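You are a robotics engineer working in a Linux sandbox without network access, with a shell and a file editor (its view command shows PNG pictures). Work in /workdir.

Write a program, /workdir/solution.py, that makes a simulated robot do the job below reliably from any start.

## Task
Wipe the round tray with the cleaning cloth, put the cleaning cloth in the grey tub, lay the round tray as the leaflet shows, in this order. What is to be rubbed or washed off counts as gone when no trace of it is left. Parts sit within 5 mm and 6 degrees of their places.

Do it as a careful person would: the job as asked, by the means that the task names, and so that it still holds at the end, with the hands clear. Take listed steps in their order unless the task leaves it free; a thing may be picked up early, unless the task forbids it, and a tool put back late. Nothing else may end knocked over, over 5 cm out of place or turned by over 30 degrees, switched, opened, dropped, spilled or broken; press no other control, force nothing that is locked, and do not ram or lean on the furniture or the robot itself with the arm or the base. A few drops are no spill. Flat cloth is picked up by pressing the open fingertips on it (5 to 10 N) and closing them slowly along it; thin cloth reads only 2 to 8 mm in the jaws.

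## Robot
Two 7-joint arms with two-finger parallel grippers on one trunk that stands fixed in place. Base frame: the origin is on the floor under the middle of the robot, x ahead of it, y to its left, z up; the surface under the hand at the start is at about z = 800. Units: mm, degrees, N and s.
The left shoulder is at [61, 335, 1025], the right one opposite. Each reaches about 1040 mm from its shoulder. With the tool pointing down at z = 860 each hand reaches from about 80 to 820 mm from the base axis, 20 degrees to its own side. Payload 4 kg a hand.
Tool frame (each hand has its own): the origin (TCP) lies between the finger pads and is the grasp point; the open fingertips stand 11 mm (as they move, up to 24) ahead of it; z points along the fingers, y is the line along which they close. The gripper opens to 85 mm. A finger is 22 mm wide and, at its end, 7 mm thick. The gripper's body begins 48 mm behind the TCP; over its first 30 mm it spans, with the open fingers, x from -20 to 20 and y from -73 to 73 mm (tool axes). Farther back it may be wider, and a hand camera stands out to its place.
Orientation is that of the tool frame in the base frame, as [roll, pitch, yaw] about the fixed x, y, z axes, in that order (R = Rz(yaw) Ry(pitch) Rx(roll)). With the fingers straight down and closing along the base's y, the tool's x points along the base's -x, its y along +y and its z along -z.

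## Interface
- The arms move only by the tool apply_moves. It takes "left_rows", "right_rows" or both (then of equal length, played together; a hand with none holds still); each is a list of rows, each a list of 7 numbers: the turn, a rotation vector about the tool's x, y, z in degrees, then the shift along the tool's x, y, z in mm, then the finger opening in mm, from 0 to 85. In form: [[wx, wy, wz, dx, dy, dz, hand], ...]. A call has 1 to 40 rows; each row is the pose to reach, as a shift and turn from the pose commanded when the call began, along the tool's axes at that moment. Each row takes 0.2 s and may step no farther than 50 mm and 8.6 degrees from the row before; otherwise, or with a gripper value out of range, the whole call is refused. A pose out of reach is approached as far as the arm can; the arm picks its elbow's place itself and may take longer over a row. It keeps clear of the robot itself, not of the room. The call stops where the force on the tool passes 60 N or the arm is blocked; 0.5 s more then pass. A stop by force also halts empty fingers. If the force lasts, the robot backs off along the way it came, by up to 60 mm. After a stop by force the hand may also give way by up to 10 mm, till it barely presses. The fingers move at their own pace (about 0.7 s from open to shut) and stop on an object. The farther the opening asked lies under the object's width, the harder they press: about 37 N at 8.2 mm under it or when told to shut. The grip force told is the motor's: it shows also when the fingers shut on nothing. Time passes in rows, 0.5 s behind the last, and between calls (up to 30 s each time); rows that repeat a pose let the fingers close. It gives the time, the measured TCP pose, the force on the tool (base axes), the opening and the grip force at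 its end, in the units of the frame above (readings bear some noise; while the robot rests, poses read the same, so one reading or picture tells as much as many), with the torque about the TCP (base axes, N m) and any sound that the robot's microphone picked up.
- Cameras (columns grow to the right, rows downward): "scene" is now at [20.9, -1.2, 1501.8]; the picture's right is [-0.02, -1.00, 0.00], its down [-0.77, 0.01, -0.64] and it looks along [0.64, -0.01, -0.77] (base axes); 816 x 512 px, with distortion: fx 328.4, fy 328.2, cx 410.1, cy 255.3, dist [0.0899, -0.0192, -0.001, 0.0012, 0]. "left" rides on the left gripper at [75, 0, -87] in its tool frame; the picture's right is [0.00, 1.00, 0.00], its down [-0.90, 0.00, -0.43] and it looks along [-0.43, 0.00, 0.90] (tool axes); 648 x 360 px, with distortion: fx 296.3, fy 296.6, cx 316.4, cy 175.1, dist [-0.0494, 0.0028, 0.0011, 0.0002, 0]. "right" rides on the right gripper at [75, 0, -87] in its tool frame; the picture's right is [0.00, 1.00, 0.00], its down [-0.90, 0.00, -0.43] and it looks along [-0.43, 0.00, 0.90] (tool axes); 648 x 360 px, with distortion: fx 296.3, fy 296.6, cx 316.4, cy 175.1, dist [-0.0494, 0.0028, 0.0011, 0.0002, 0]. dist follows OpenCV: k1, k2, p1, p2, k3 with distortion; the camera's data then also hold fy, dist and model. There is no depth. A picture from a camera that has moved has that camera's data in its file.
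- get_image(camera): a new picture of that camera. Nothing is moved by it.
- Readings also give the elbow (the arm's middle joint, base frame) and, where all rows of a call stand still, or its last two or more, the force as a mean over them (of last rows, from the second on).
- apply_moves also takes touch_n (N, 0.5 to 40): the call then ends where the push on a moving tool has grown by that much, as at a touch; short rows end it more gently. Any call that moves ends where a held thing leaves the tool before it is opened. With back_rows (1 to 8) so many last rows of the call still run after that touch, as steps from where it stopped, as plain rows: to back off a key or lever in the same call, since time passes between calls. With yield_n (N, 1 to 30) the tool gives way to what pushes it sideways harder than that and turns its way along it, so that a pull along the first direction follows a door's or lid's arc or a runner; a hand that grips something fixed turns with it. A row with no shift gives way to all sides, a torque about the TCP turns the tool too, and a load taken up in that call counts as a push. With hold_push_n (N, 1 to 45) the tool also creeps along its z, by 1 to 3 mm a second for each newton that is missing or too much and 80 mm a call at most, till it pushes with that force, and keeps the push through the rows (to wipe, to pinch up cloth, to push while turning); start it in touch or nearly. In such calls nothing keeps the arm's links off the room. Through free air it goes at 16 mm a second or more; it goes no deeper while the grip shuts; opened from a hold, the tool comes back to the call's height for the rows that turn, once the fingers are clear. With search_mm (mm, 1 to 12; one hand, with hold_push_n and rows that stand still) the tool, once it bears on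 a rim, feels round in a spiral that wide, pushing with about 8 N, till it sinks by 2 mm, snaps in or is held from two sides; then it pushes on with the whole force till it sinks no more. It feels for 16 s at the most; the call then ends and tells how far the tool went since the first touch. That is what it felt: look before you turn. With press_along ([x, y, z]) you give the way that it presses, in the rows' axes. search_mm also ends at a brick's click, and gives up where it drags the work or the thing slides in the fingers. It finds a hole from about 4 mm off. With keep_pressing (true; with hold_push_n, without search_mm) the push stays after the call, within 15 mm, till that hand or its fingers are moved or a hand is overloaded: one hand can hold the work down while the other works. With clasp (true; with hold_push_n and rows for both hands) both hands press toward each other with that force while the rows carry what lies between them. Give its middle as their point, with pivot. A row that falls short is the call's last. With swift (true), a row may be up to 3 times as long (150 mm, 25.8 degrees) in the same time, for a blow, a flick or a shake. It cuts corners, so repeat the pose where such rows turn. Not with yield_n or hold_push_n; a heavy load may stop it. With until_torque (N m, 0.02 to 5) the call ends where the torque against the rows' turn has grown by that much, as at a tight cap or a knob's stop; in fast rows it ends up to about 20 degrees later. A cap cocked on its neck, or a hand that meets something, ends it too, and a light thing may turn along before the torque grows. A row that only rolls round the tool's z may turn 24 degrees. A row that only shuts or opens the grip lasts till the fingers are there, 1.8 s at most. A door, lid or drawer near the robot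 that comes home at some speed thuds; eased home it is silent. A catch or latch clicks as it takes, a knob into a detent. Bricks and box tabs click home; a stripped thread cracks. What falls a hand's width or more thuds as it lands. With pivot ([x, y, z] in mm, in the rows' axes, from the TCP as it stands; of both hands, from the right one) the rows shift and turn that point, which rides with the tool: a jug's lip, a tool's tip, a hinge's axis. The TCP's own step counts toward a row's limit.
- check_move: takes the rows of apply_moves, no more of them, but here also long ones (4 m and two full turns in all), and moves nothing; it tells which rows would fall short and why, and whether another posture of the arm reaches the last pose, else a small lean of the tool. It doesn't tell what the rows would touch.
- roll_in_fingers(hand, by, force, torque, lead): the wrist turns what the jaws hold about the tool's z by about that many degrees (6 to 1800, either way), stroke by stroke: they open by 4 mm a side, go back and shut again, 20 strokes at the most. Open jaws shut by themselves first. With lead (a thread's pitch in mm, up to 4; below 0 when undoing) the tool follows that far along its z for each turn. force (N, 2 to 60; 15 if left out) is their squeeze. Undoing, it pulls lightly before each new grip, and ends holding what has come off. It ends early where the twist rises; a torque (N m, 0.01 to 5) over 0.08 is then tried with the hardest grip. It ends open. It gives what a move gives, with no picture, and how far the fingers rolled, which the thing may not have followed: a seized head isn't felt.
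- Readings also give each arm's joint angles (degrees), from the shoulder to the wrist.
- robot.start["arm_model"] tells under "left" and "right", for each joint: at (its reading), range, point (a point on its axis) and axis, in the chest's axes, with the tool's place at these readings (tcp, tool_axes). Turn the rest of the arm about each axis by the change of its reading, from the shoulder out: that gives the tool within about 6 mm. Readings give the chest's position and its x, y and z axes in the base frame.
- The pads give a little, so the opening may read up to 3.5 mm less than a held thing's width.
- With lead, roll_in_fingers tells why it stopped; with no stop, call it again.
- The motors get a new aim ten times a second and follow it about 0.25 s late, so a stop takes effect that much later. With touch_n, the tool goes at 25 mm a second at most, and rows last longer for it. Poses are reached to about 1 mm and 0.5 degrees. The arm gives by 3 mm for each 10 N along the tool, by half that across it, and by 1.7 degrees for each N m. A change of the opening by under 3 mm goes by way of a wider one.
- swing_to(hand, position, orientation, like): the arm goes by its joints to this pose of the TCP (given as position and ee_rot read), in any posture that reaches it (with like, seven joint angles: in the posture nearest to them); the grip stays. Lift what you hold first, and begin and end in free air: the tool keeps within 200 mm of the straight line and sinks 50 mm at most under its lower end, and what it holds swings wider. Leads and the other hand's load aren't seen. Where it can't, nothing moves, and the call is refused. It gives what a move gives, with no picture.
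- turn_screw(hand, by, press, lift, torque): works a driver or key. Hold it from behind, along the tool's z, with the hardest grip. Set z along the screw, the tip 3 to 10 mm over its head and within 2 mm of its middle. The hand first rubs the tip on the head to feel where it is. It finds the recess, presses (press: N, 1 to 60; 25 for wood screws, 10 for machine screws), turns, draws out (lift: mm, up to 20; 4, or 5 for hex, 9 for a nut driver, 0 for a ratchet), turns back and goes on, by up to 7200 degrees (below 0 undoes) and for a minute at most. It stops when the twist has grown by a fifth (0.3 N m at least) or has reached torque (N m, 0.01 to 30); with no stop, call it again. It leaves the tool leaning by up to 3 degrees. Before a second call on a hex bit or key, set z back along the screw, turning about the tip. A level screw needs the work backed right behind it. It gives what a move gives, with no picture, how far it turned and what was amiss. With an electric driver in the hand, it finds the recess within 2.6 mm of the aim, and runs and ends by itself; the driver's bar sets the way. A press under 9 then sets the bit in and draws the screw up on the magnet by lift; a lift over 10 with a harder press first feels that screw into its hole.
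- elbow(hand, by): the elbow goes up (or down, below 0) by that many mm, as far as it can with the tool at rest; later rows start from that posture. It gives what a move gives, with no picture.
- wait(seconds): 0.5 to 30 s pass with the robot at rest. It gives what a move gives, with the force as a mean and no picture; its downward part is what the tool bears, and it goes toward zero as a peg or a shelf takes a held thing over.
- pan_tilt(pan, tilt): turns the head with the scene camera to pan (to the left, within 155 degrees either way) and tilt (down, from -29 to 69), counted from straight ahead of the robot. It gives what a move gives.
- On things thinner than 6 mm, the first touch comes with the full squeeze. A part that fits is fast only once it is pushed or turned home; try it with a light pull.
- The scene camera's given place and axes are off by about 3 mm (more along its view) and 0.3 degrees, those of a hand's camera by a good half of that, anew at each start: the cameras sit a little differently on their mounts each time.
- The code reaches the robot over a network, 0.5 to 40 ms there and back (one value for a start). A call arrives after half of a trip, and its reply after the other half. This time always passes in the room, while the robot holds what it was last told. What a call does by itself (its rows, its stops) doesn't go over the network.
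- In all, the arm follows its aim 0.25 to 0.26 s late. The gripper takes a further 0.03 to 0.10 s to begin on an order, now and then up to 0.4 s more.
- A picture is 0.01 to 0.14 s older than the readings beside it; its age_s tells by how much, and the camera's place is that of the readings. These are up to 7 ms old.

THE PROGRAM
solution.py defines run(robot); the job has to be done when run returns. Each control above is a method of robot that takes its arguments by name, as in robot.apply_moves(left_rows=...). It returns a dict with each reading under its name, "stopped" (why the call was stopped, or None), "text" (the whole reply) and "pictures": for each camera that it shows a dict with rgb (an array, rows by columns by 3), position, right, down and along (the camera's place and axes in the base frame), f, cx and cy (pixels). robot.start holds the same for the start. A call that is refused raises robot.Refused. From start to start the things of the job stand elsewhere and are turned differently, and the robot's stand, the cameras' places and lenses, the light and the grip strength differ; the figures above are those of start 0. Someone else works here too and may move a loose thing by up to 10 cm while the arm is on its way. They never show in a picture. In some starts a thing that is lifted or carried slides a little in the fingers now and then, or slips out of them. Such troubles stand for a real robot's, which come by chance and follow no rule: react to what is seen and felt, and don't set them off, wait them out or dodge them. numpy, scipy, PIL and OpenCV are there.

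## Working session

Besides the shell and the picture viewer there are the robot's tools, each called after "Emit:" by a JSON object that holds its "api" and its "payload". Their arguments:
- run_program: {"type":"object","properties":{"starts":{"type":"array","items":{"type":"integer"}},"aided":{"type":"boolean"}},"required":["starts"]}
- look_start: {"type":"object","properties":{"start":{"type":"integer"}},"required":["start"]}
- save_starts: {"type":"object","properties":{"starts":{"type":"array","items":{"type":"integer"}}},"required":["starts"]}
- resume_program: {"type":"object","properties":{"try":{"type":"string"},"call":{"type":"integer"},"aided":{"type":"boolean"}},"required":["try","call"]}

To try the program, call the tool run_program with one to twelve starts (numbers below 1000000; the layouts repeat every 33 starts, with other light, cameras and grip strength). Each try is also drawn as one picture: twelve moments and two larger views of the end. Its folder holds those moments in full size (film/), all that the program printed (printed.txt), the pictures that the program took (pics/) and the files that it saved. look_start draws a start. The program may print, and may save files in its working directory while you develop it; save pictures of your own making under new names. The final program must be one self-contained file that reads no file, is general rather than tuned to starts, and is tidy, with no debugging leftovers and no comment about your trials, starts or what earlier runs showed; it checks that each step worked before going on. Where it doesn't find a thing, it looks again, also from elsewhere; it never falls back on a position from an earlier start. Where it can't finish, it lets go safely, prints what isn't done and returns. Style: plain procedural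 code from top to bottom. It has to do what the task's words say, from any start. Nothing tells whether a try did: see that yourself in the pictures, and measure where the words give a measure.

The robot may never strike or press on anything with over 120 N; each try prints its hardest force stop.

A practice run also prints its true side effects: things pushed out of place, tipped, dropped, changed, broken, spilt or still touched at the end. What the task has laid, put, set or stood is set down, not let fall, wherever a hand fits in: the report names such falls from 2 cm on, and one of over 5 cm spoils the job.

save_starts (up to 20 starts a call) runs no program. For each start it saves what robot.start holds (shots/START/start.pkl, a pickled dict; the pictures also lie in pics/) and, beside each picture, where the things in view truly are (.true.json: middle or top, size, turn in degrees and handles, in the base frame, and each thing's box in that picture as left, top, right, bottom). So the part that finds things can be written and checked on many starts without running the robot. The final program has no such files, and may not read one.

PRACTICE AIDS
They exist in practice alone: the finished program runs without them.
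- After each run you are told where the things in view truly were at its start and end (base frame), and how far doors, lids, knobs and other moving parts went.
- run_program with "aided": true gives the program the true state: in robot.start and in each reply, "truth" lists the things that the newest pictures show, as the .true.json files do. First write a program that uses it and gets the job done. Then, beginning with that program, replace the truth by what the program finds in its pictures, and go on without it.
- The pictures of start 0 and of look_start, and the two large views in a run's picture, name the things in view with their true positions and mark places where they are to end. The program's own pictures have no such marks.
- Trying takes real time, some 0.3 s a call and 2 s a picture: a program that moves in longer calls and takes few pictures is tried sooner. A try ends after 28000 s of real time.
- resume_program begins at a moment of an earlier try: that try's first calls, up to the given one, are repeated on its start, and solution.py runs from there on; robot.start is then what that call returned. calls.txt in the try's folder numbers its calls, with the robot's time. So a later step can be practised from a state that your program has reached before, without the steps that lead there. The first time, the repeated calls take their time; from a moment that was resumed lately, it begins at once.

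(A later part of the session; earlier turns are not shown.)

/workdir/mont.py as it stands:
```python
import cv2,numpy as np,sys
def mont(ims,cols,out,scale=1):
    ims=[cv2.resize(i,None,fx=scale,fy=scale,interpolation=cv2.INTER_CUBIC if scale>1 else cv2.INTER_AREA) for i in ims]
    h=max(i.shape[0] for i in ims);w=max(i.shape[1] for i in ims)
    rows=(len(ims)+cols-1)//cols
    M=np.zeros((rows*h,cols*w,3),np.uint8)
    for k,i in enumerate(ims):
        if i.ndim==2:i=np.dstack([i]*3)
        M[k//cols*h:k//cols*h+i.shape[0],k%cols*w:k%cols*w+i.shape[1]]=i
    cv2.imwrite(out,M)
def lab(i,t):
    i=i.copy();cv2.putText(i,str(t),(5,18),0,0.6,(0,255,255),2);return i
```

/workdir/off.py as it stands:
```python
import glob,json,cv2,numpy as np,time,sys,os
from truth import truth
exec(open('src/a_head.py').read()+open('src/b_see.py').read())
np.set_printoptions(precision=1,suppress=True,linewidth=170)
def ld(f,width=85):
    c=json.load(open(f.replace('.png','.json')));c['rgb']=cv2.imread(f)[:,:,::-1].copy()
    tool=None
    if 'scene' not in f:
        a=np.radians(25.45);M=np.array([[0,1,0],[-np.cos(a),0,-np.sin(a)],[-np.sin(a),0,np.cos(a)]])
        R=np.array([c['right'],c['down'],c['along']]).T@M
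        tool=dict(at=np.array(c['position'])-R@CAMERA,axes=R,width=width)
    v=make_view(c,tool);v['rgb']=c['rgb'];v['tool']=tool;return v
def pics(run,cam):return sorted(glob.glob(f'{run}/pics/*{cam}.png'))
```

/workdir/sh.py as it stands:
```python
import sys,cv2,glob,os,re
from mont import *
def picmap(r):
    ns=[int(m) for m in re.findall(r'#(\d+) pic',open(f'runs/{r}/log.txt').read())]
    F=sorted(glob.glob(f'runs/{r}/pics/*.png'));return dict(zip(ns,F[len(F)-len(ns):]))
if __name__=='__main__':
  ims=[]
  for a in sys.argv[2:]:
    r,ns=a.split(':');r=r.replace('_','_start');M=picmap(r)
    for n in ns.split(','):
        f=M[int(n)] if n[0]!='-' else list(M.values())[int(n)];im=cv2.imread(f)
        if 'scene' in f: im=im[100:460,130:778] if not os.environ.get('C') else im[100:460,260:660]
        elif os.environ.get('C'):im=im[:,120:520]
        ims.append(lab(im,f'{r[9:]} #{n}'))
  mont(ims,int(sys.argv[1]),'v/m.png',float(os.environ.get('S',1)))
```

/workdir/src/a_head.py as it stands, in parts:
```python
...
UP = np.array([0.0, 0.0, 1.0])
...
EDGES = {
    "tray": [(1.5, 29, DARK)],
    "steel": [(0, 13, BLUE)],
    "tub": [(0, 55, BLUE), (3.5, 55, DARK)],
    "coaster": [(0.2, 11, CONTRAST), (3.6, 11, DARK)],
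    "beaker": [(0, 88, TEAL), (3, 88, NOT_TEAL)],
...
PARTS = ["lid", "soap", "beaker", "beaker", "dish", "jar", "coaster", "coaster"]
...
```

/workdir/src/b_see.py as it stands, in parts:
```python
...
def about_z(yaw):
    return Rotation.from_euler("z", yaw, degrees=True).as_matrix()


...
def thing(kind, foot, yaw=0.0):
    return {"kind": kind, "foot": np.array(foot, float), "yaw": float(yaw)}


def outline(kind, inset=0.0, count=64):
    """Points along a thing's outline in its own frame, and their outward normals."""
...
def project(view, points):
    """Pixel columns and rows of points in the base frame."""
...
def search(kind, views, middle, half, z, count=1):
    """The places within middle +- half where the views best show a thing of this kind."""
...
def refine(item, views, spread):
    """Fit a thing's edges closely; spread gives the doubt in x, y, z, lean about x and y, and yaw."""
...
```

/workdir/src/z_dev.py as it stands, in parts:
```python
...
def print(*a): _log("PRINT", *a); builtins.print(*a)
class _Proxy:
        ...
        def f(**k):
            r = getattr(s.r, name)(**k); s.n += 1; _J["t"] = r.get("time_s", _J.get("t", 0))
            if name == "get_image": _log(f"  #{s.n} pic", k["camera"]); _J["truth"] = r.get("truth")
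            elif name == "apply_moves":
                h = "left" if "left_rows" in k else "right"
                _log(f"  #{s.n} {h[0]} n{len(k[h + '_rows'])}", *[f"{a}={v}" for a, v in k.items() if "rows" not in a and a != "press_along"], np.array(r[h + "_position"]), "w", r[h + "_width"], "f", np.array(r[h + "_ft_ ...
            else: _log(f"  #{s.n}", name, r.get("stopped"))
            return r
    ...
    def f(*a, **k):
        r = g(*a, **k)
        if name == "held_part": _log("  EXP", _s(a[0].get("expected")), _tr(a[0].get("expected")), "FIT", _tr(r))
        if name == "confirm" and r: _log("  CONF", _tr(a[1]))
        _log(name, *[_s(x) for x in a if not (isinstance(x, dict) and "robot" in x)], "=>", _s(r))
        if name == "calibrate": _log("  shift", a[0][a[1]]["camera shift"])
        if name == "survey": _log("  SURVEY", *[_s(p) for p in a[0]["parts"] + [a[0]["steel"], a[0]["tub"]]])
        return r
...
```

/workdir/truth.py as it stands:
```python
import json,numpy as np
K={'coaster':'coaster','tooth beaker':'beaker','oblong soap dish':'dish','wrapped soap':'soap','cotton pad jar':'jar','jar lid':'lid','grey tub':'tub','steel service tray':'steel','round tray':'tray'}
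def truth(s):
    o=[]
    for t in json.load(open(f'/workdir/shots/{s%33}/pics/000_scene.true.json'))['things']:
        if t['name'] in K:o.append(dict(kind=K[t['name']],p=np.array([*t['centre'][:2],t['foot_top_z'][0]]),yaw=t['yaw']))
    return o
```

View /workdir/v/m.png

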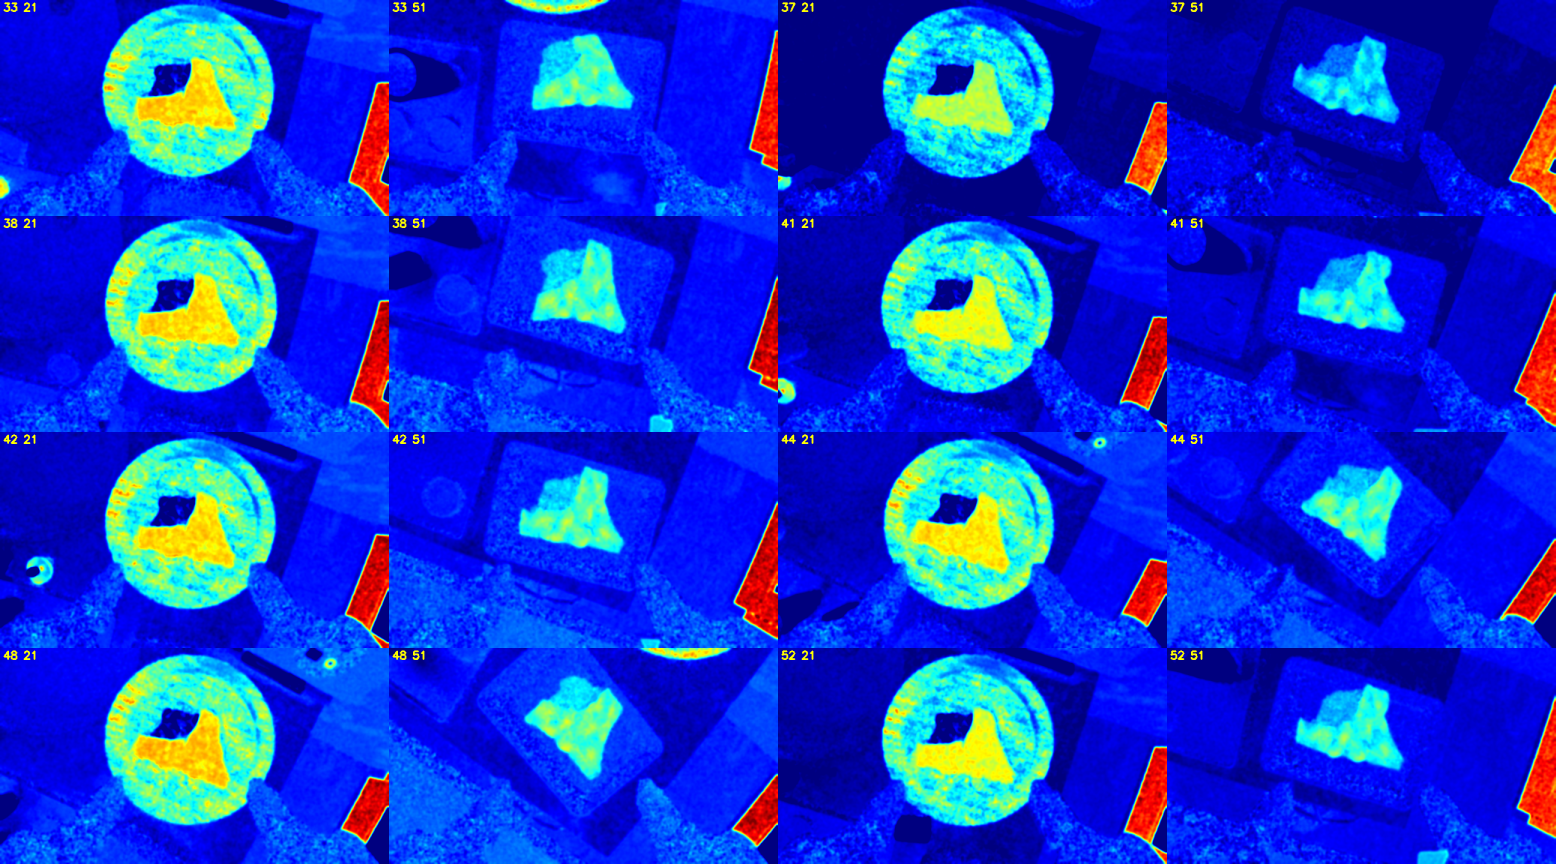

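```bash
cd /workdir && cat > t9.py <<'E'
from off import *
import re
from sh import picmap
from mont import *
ims=[]
for s in (33,37,38,41,42,44,48,52):
    r=f'014_start{s}';M=picmap(r);L=open(f'runs/{r}/log.txt').read()
    sh=np.array(re.search(r'shift \[([^\]]*)\]',L)[1].split(),float)
    T=[t for t in truth(s%33) if t['kind']=='tub'][0];S=[t for t in truth(s%33) if t['kind']=='steel'][0]
    print(s,'true',T['p'],T['yaw'],re.search(r'<tub[^>]*>',L)[0],'| steel',S['p'],S['yaw'],re.search(r'<steel[^>]*>',L)[0])
    for n,w in ((45,13),(51,85)):
        v=ld(M[n],w);v['position']=v['position']+v['tool']['axes']@sh
        ro=search('tub',[v],T['p'],(110,110),800)[0];f=refine(ro,[v],(3,3,0,0,0,2));g=refine(thing('tub',T['p'],T['yaw']),[v],(2,2,0,0,0,1))
        print('   ',n,ro['foot']-T['p'],round(ro['score'],2),f['foot']-T['p'],round(f['score'],2),g['foot']-T['p'],round(g['score'],2))
        if s in(42,37):
            im=v['rgb'][:,:,::-1].copy();im=cv2.convertScaleAbs(im,alpha=1.6)
            for it,c in((thing('tub',T['p'],T['yaw']),(0,255,0)),(f,(0,0,255))):
                for u,w_ in zip(*project(v,it['foot']+outline('tub',0,60)[0]@about_z(it['yaw']).T+55*UP)): cv2.circle(im,(int(u),int(w_)),1,c,-1)
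            ims.append(im)
mont(ims,2,'v/m.png',1)
E
python t9.py
```

```text
33 true [ 495. -261.  800.] -89.0 <tub [ 495.9 -260.6  800. ] y-88.8 s0.59> | steel [435.  75. 800.] -90.0 <steel [435.3  74.6 800. ] y-90.0 s0.74>
    45 [18.  0.  0.] 1.01 [25.3 -0.1 -0. ] 0.43 [-0.3 -0.6 -0. ] 0.62
    51 [3. 0. 0.] 0.88 [-1.1 -0.1 -0. ] 0.68 [-1.1 -0.1  0. ] 0.68
37 true [ 382. -191.  800.] -85.0 <tub [ 383.9 -191.1  800. ] y-85.0 s0.62> | steel [375. 135. 800.] -90.0 <steel [377.3 136.3 800. ] y-90.1 s0.67>
    45 [18.  0.  0.] 1.0 [18.6  1.6 -0. ] 0.46 [ 0.6  0.  -0. ] 0.68
    51 [-3.  0.  0.] 0.89 [-0.2 -0.3 -0. ] 0.72 [-0.2 -0.3 -0. ] 0.72
38 true [ 439. -243.  800.] -93.0 <tub [ 437.6 -245.3  800. ] y-93.3 s0.57> | steel [435.  75. 800.] -90.0 <steel [434.4  73.5 800. ] y-90.5 s0.59>
    45 [-3.  0.  0.] 1.07 [-0.5  0.9 -0. ] 0.65 [-0.5  0.9 -0. ] 0.65
    51 [-3.  0.  0.] 1.03 [-1.2  0.6 -0. ] 0.71 [-1.2  0.6  0. ] 0.71
41 true [ 428. -201.  800.] -85.0 <tub [ 428.5 -203.7  800. ] y-84.7 s0.60> | steel [385. 125. 800.] -90.0 <steel [385.6 123.2 800. ] y-90.1 s0.69>
    45 [18. -3.  0.] 1.03 [21.9  1.1 -0. ] 0.46 [ 0.7 -0.9 -0. ] 0.67
    51 [-3. -3.  0.] 0.93 [ 0.2 -1.  -0. ] 0.72 [ 0.2 -1.  -0. ] 0.72
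42 true [ 378. -212.  800.] -84.0 <tub [ 380.5 -208.6  800. ] y-84.8 s0.61> | steel [385. 125. 800.] -90.0 <steel [388.1 128.3 800. ] y-90.2 s0.71>
    45 [18.  3.  0.] 0.99 [26.6  3.  -0. ] 0.43 [1.8 0.5 0. ] 0.62
    51 [0. 0. 0.] 0.89 [ 1.   0.9 -0. ] 0.72 [ 1.   0.9 -0. ] 0.72
44 true [ 410. -110.  800.] -100.0 <tub [ 409.9 -110.1  800. ] y-99.6 s0.60> | steel [385. 225. 800.] -90.0 <steel [385.6 224.2 800. ] y-90.1 s0.59>
    45 [0. 0. 0.] 1.02 [ 0.9 -0.4 -0. ] 0.6 [ 1.  -0.4 -0. ] 0.6
    51 [-3.  0.  0.] 0.95 [-0.2 -0.3 -0. ] 0.67 [-0.1 -0.3 -0. ] 0.67
48 true [402. -67. 800.] -102.0 <tub [401.2 -62.  800. ] y-102.6 s0.67> | steel [380. 279. 800.] -89.0 <steel [380.7 283.8 800. ] y-89.1 s0.67>
    45 [ 9. -3.  0.] 1.04 [-0.3  1.1 -0. ] 0.64 [-0.3  1.1  0. ] 0.65
    51 [-3.  3.  0.] 0.94 [-1.1  1.1 -0. ] 0.72 [-1.1  1.1 -0. ] 0.72
52 true [ 436. -223.  800.] -91.0 <tub [ 436.1 -222.8  800. ] y-91.1 s0.60> | steel [435. 125. 800.] -90.0 <steel [435.5 125.7 800. ] y-89.9 s0.68>
    45 [15.  0.  0.] 1.07 [20.6 -0.5 -0. ] 0.35 [ 0.7 -0.4 -0. ] 0.59
    51 [-3.  3.  0.] 1.0 [-0.3 -0.   0. ] 0.65 [-0.3 -0.   0. ] 0.65
```

View /workdir/v/m.png

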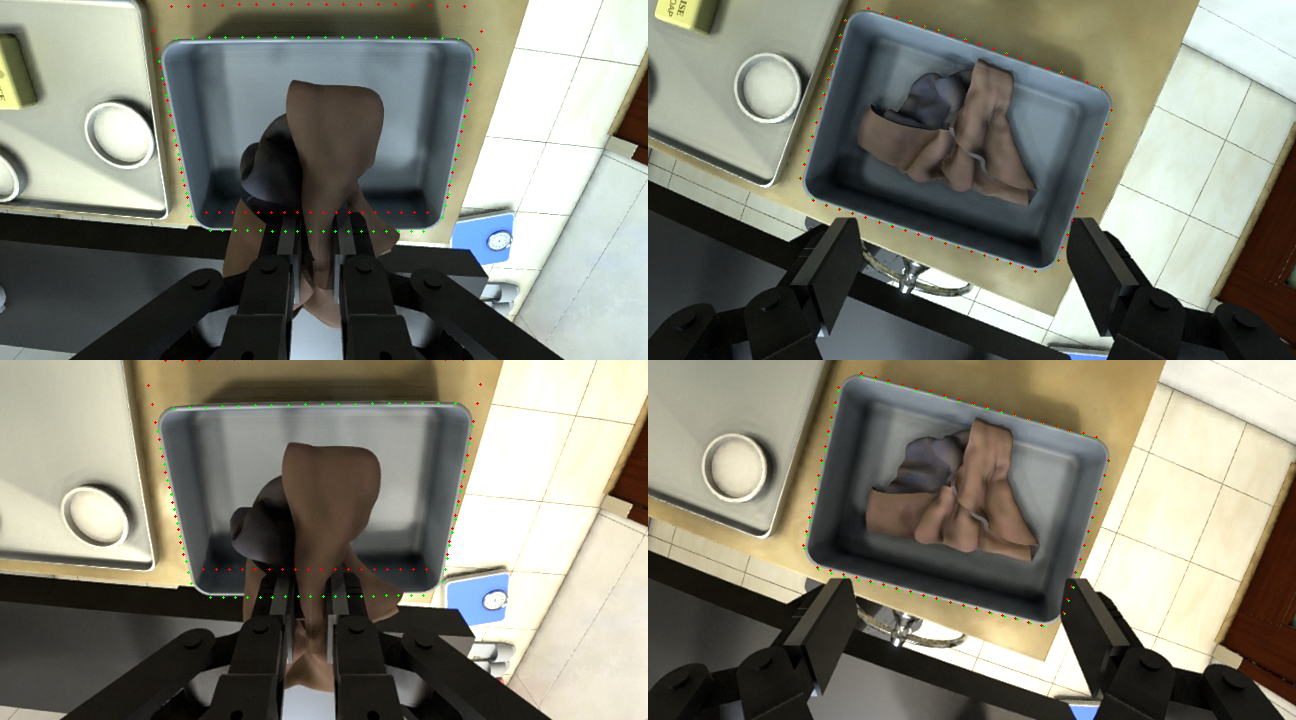

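```bash
cd /workdir && cat > t10.py <<'E'
from off import *
import re,collections,pickle
from sh import picmap
from multiprocessing import Pool
def fit(it,v):
    ro=search(it['kind'],[v],it['foot'],(12,12),it['foot'][2])[0]
    f=refine(ro,[v],(1.5,1.5,2,0,0,2))
    return ro['score'],f['score'],np.linalg.norm((f['foot']-it['foot'])[:2])
def one(s):
    rng=np.random.default_rng(s)
    r=f'014_start{s}';M=picmap(r);L=open(f'runs/{r}/log.txt').read().splitlines()
    sh={'right':np.zeros(3),'left':np.zeros(3)};w={'r':85,'l':85};o=[];seen=set()
    for l in L[:700]:
        m=re.search(r'calibrate (\w+)',l)
        if m:ch=m[1]
        m=re.search(r'shift \[([^\]]*)\]',l)
        if m:sh[ch]=np.array(m[1].split(),float)
        m=re.search(r'#\d+ ([rl]) .* w ([\d.]+)',l)
        if m:w[m[1]]=float(m[2])
        m=re.search(r'#(\d+) pic (\w+)',l)
        if m:n,cam=int(m[1]),m[2]
        m=re.search(r' confirm <(\w+) \[([^\]]*)\] y(\S+)[^>]*>.* => (\w+)',l)
        if m and m[1] not in('tray','tub') and (n,m[1]) not in seen:
            seen.add((n,m[1]))
            v=ld(M[n],w[cam[0]]);v['position']=v['position']+v['tool']['axes']@sh[cam]
            it=thing(m[1],np.array(m[2].split(),float),float(m[3].rstrip('>')))
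            a=rng.uniform(0,6.3);d=rng.uniform(25,70)
            fa=dict(it,foot=it['foot']+[d*np.cos(a),d*np.sin(a),0])
            o.append((s,n,m[1],m[4],fit(it,v),fit(fa,v)))
    return o
with Pool(2) as P: R=sum(P.map(one,(33,37,38,41,42,44,48,52)),[])
for k in PARTS[:3]+PARTS[4:7]:
    A=[r for r in R if r[2]==k]
    print(k,len(A),'true low:',[(r[0],r[1],r[3][0],*np.round(r[4],2).tolist()) for r in sorted(A,key=lambda r:r[4][1])[:6]])
    print('    false high:',[(r[0],r[1],*np.round(r[5],2).tolist()) for r in sorted(A,key=lambda r:-r[5][1])[:6]])
E
time python t10.py
```

```text
lid 60 true low: [(42, 215, 'F', 0.15, 0.07, 8.97), (37, 172, 'F', 0.26, 0.14, 3.29), (42, 186, 'F', 0.34, 0.17, 6.77), (44, 236, 'T', 0.62, 0.5, 0.28), (38, 160, 'T', 0.57, 0.51, 0.18), (52, 172, 'F', 0.53, 0.53, 1.66)]
    false high: [(48, 267, 0.27, 0.27, 14.37), (48, 85, 0.17, 0.21, 11.15), (48, 190, 0.13, 0.2, 9.1), (48, 160, 0.11, 0.19, 21.18), (52, 116, 0.19, 0.17, 10.33), (42, 155, 0.18, 0.16, 14.55)]
soap 50 true low: [(48, 265, 'T', 0.92, 0.4, 1.4), (48, 100, 'T', 0.9, 0.43, 1.03), (48, 235, 'T', 0.9, 0.43, 1.05), (48, 55, 'T', 0.89, 0.44, 1.14), (48, 220, 'T', 0.89, 0.44, 1.4), (48, 160, 'T', 0.89, 0.44, 1.01)]
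    false high: [(33, 199, 0.54, 0.4, 17.5), (37, 217, 0.36, 0.34, 15.55), (41, 190, 0.35, 0.33, 17.19), (42, 291, 0.39, 0.32, 16.61), (42, 251, 0.44, 0.27, 17.48), (42, 253, 0.42, 0.27, 7.25)]
beaker 60 true low: [(44, 74, 'T', 0.83, 0.74, 0.63), (38, 55, 'T', 0.95, 0.74, 0.8), (44, 259, 'T', 0.98, 0.74, 0.22), (44, 99, 'T', 0.96, 0.75, 0.08), (38, 162, 'T', 0.79, 0.76, 1.29), (48, 319, 'T', 0.98, 0.76, 0.11)]
    false high: [(52, 238, 0.26, 0.26, 5.39), (37, 252, 0.22, 0.24, 14.13), (33, 182, 0.13, 0.22, 6.96), (37, 140, 0.21, 0.2, 10.72), (33, 217, 0.19, 0.19, 11.51), (38, 210, 0.18, 0.18, 7.08)]
dish 50 true low: [(44, 55, 'T', 0.91, 0.63, 0.11), (44, 101, 'T', 1.05, 0.66, 0.22), (33, 147, 'T', 0.83, 0.67, 0.29), (48, 265, 'T', 0.79, 0.68, 2.4), (48, 55, 'T', 0.83, 0.69, 0.28), (48, 190, 'T', 0.84, 0.69, 0.26)]
    false high: [(52, 55, 0.52, 0.56, 15.73), (37, 55, 0.44, 0.55, 17.84), (52, 96, 0.35, 0.54, 18.67), (48, 85, 0.3, 0.53, 20.29), (37, 74, 0.43, 0.48, 16.82), (41, 121, 0.26, 0.47, 24.66)]
jar 49 true low: [(48, 177, 'F', 0.55, 0.37, 3.68), (48, 132, 'F', 0.5, 0.37, 3.34), (48, 117, 'F', 0.52, 0.38, 2.33), (48, 207, 'F', 0.52, 0.38, 3.13), (48, 222, 'F', 0.5, 0.39, 3.11), (48, 57, 'F', 0.5, 0.39, 2.56)]
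    false high: [(52, 73, 0.2, 0.94, 25.71), (48, 87, 0.47, 0.53, 22.43), (48, 252, 0.48, 0.46, 14.43), (48, 162, 0.3, 0.42, 8.0), (48, 177, 0.32, 0.39, 15.74), (48, 70, 0.22, 0.34, 10.52)]
coaster 62 true low: [(38, 114, 'F', -0.0, 0.01, 12.96), (37, 111, 'F', 0.01, 0.01, 15.95), (44, 147, 'F', -0.01, 0.02, 16.83), (44, 159, 'T', 0.74, 0.59, 0.18), (38, 97, 'T', 0.82, 0.64, 0.2), (44, 76, 'T', 0.81, 0.65, 0.33)]
    false high: [(37, 124, 0.22, 0.72, 26.01), (41, 96, 0.16, 0.67, 27.54), (44, 74, 0.28, 0.34, 6.08), (33, 94, 0.19, 0.31, 20.84), (37, 95, 0.19, 0.3, 21.33), (37, 93, 0.28, 0.3, 18.48)]
real	1m23.397s
user	2m16.558s
sys	0m0.509s
```

```bash
cd /workdir && cat > t11.py <<'E'
from off import *
import re,collections
from sh import picmap
from multiprocessing import Pool
vec=lambda s:np.array(s.split(),float)
def one(s):
    r=f'014_start{s}';M=picmap(r);L=open(f'runs/{r}/log.txt').read().splitlines()
    sh={'right':np.zeros(3),'left':np.zeros(3)};w={'r':85,'l':85};o=[]
    for l in L:
        m=re.search(r'calibrate (\w+)',l)
        if m:ch=m[1]
        m=re.search(r'shift \[([^\]]*)\]',l)
        if m:sh[ch]=vec(m[1])
        m=re.search(r'#\d+ ([rl]) .* w ([\d.]+)',l)
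        if m:w[m[1]]=float(m[2])
        m=re.search(r'#(\d+) pic (\w+)',l)
        if m:n,cam=int(m[1]),m[2]
        m=re.search(r'EXP <(\w+) \[([^\]]*)\] y([-\d.]+)> \w+ err \[([^\]]*)\]',l)
        if m:
            v=ld(M[n],w[cam[0]]);v['position']=v['position']+v['tool']['axes']@sh[cam]
            it=thing(m[1],vec(m[2]),float(m[3]));T=it['foot']-vec(m[4])
            ro=search(m[1],[v],it['foot'],(15,15),it['foot'][2])[0]
            f=refine(dict(ro,yaw=it['yaw']),[v],(1.5,1.5,3,0,0,2));ray=f['foot']+EDGES[m[1]][0][1]*UP-v['position']
            p=f['foot']+ray*(it['foot'][2]-f['foot'][2])/ray[2]
            g=refine(dict(ro,yaw=it['yaw']),[v],(1.5,1.5,3,4,4,2))
            y=v['tool']['axes'][:,1];lv=g['lean'].as_rotvec(degrees=True)
            o.append((m[1],s,n,*(p-T)[:2],f['foot'][2]-T[2],f['yaw']-it['yaw'],lv@y,lv@np.cross(UP,y),ro['score'],f['score'],g['score']-f['score']))
    return o
with Pool(2) as P: R=sum(P.map(one,(33,37,38,41,42,44,48,52)),[])
np.set_printoptions(precision=2)
for k in PARTS[:3]+PARTS[4:7]:
    A=np.array([r[3:] for r in R if r[0]==k])
    print(k,len(A),'\n  mean',A.mean(0),'\n  sd  ',A.std(0),'\n  min ',A.min(0),'\n  max ',A.max(0))
E
time python t11.py
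```

```text
lid 20 
  mean [-0.05  0.03  1.61 -0.   -1.6   1.29  0.69  0.62  0.05] 
  sd   [0.72 0.96 1.47 0.   4.74 3.28 0.1  0.1  0.05] 
  min  [ -1.54  -1.76  -0.94  -0.   -12.86  -3.22   0.55   0.38  -0.  ] 
  max  [1.07 1.97 4.1  0.   5.15 7.27 0.97 0.81 0.2 ]
soap 22 
  mean [-0.29 -0.66  1.92  0.02 -0.25  0.04  0.98  0.61  0.02] 
  sd   [0.9  1.28 1.95 0.54 2.63 1.   0.22 0.12 0.06] 
  min  [-2.32 -5.32  0.2  -1.4  -5.06 -1.96  0.58  0.36 -0.17] 
  max  [1.12 1.29 7.95 1.01 5.37 2.37 1.26 0.82 0.25]
beaker 32 
  mean [-0.1  -0.12  1.1   0.    1.12 -0.29  0.97  0.76  0.01] 
  sd   [0.84 0.98 0.51 0.   1.56 1.23 0.01 0.04 0.01] 
  min  [-1.86 -1.77  0.04 -0.   -1.53 -2.87  0.94  0.69 -0.  ] 
  max  [1.03 1.48 1.96 0.   4.79 2.3  0.99 0.86 0.03]
dish 24 
  mean [-0.29 -0.12 -0.15 -0.17  0.07 -0.51  0.98  0.8   0.  ] 
  sd   [0.95 0.59 0.53 0.29 0.78 1.64 0.13 0.09 0.01] 
  min  [-1.81 -1.09 -1.18 -0.6  -1.31 -5.71  0.78  0.66 -0.  ] 
  max  [1.1  0.97 0.88 0.56 3.09 1.92 1.14 0.9  0.04]
jar 14 
  mean [ 0.22 -0.21 -0.45 -0.    0.68 -0.17  0.87  0.83  0.  ] 
  sd   [0.93 0.77 0.46 0.   0.83 0.47 0.06 0.05 0.  ] 
  min  [-1.29 -1.01 -1.41 -0.   -0.08 -1.37  0.73  0.72 -0.  ] 
  max  [1.76 1.51 0.28 0.   2.68 0.37 0.95 0.89 0.  ]
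coaster 28 
  mean [ 0.16 -0.32  0.88  0.    1.09 -0.22  0.89  0.82  0.01] 
  sd   [0.77 0.67 0.65 0.   1.25 0.86 0.02 0.03 0.  ] 
  min  [-1.21 -1.74 -0.19 -0.   -2.12 -3.21  0.84  0.77  0.  ] 
  max  [1.2  0.94 2.36 0.   2.86 0.77 0.93 0.87 0.02]
real	0m50.593s
user	1m0.151s
sys	0m1.913s
```

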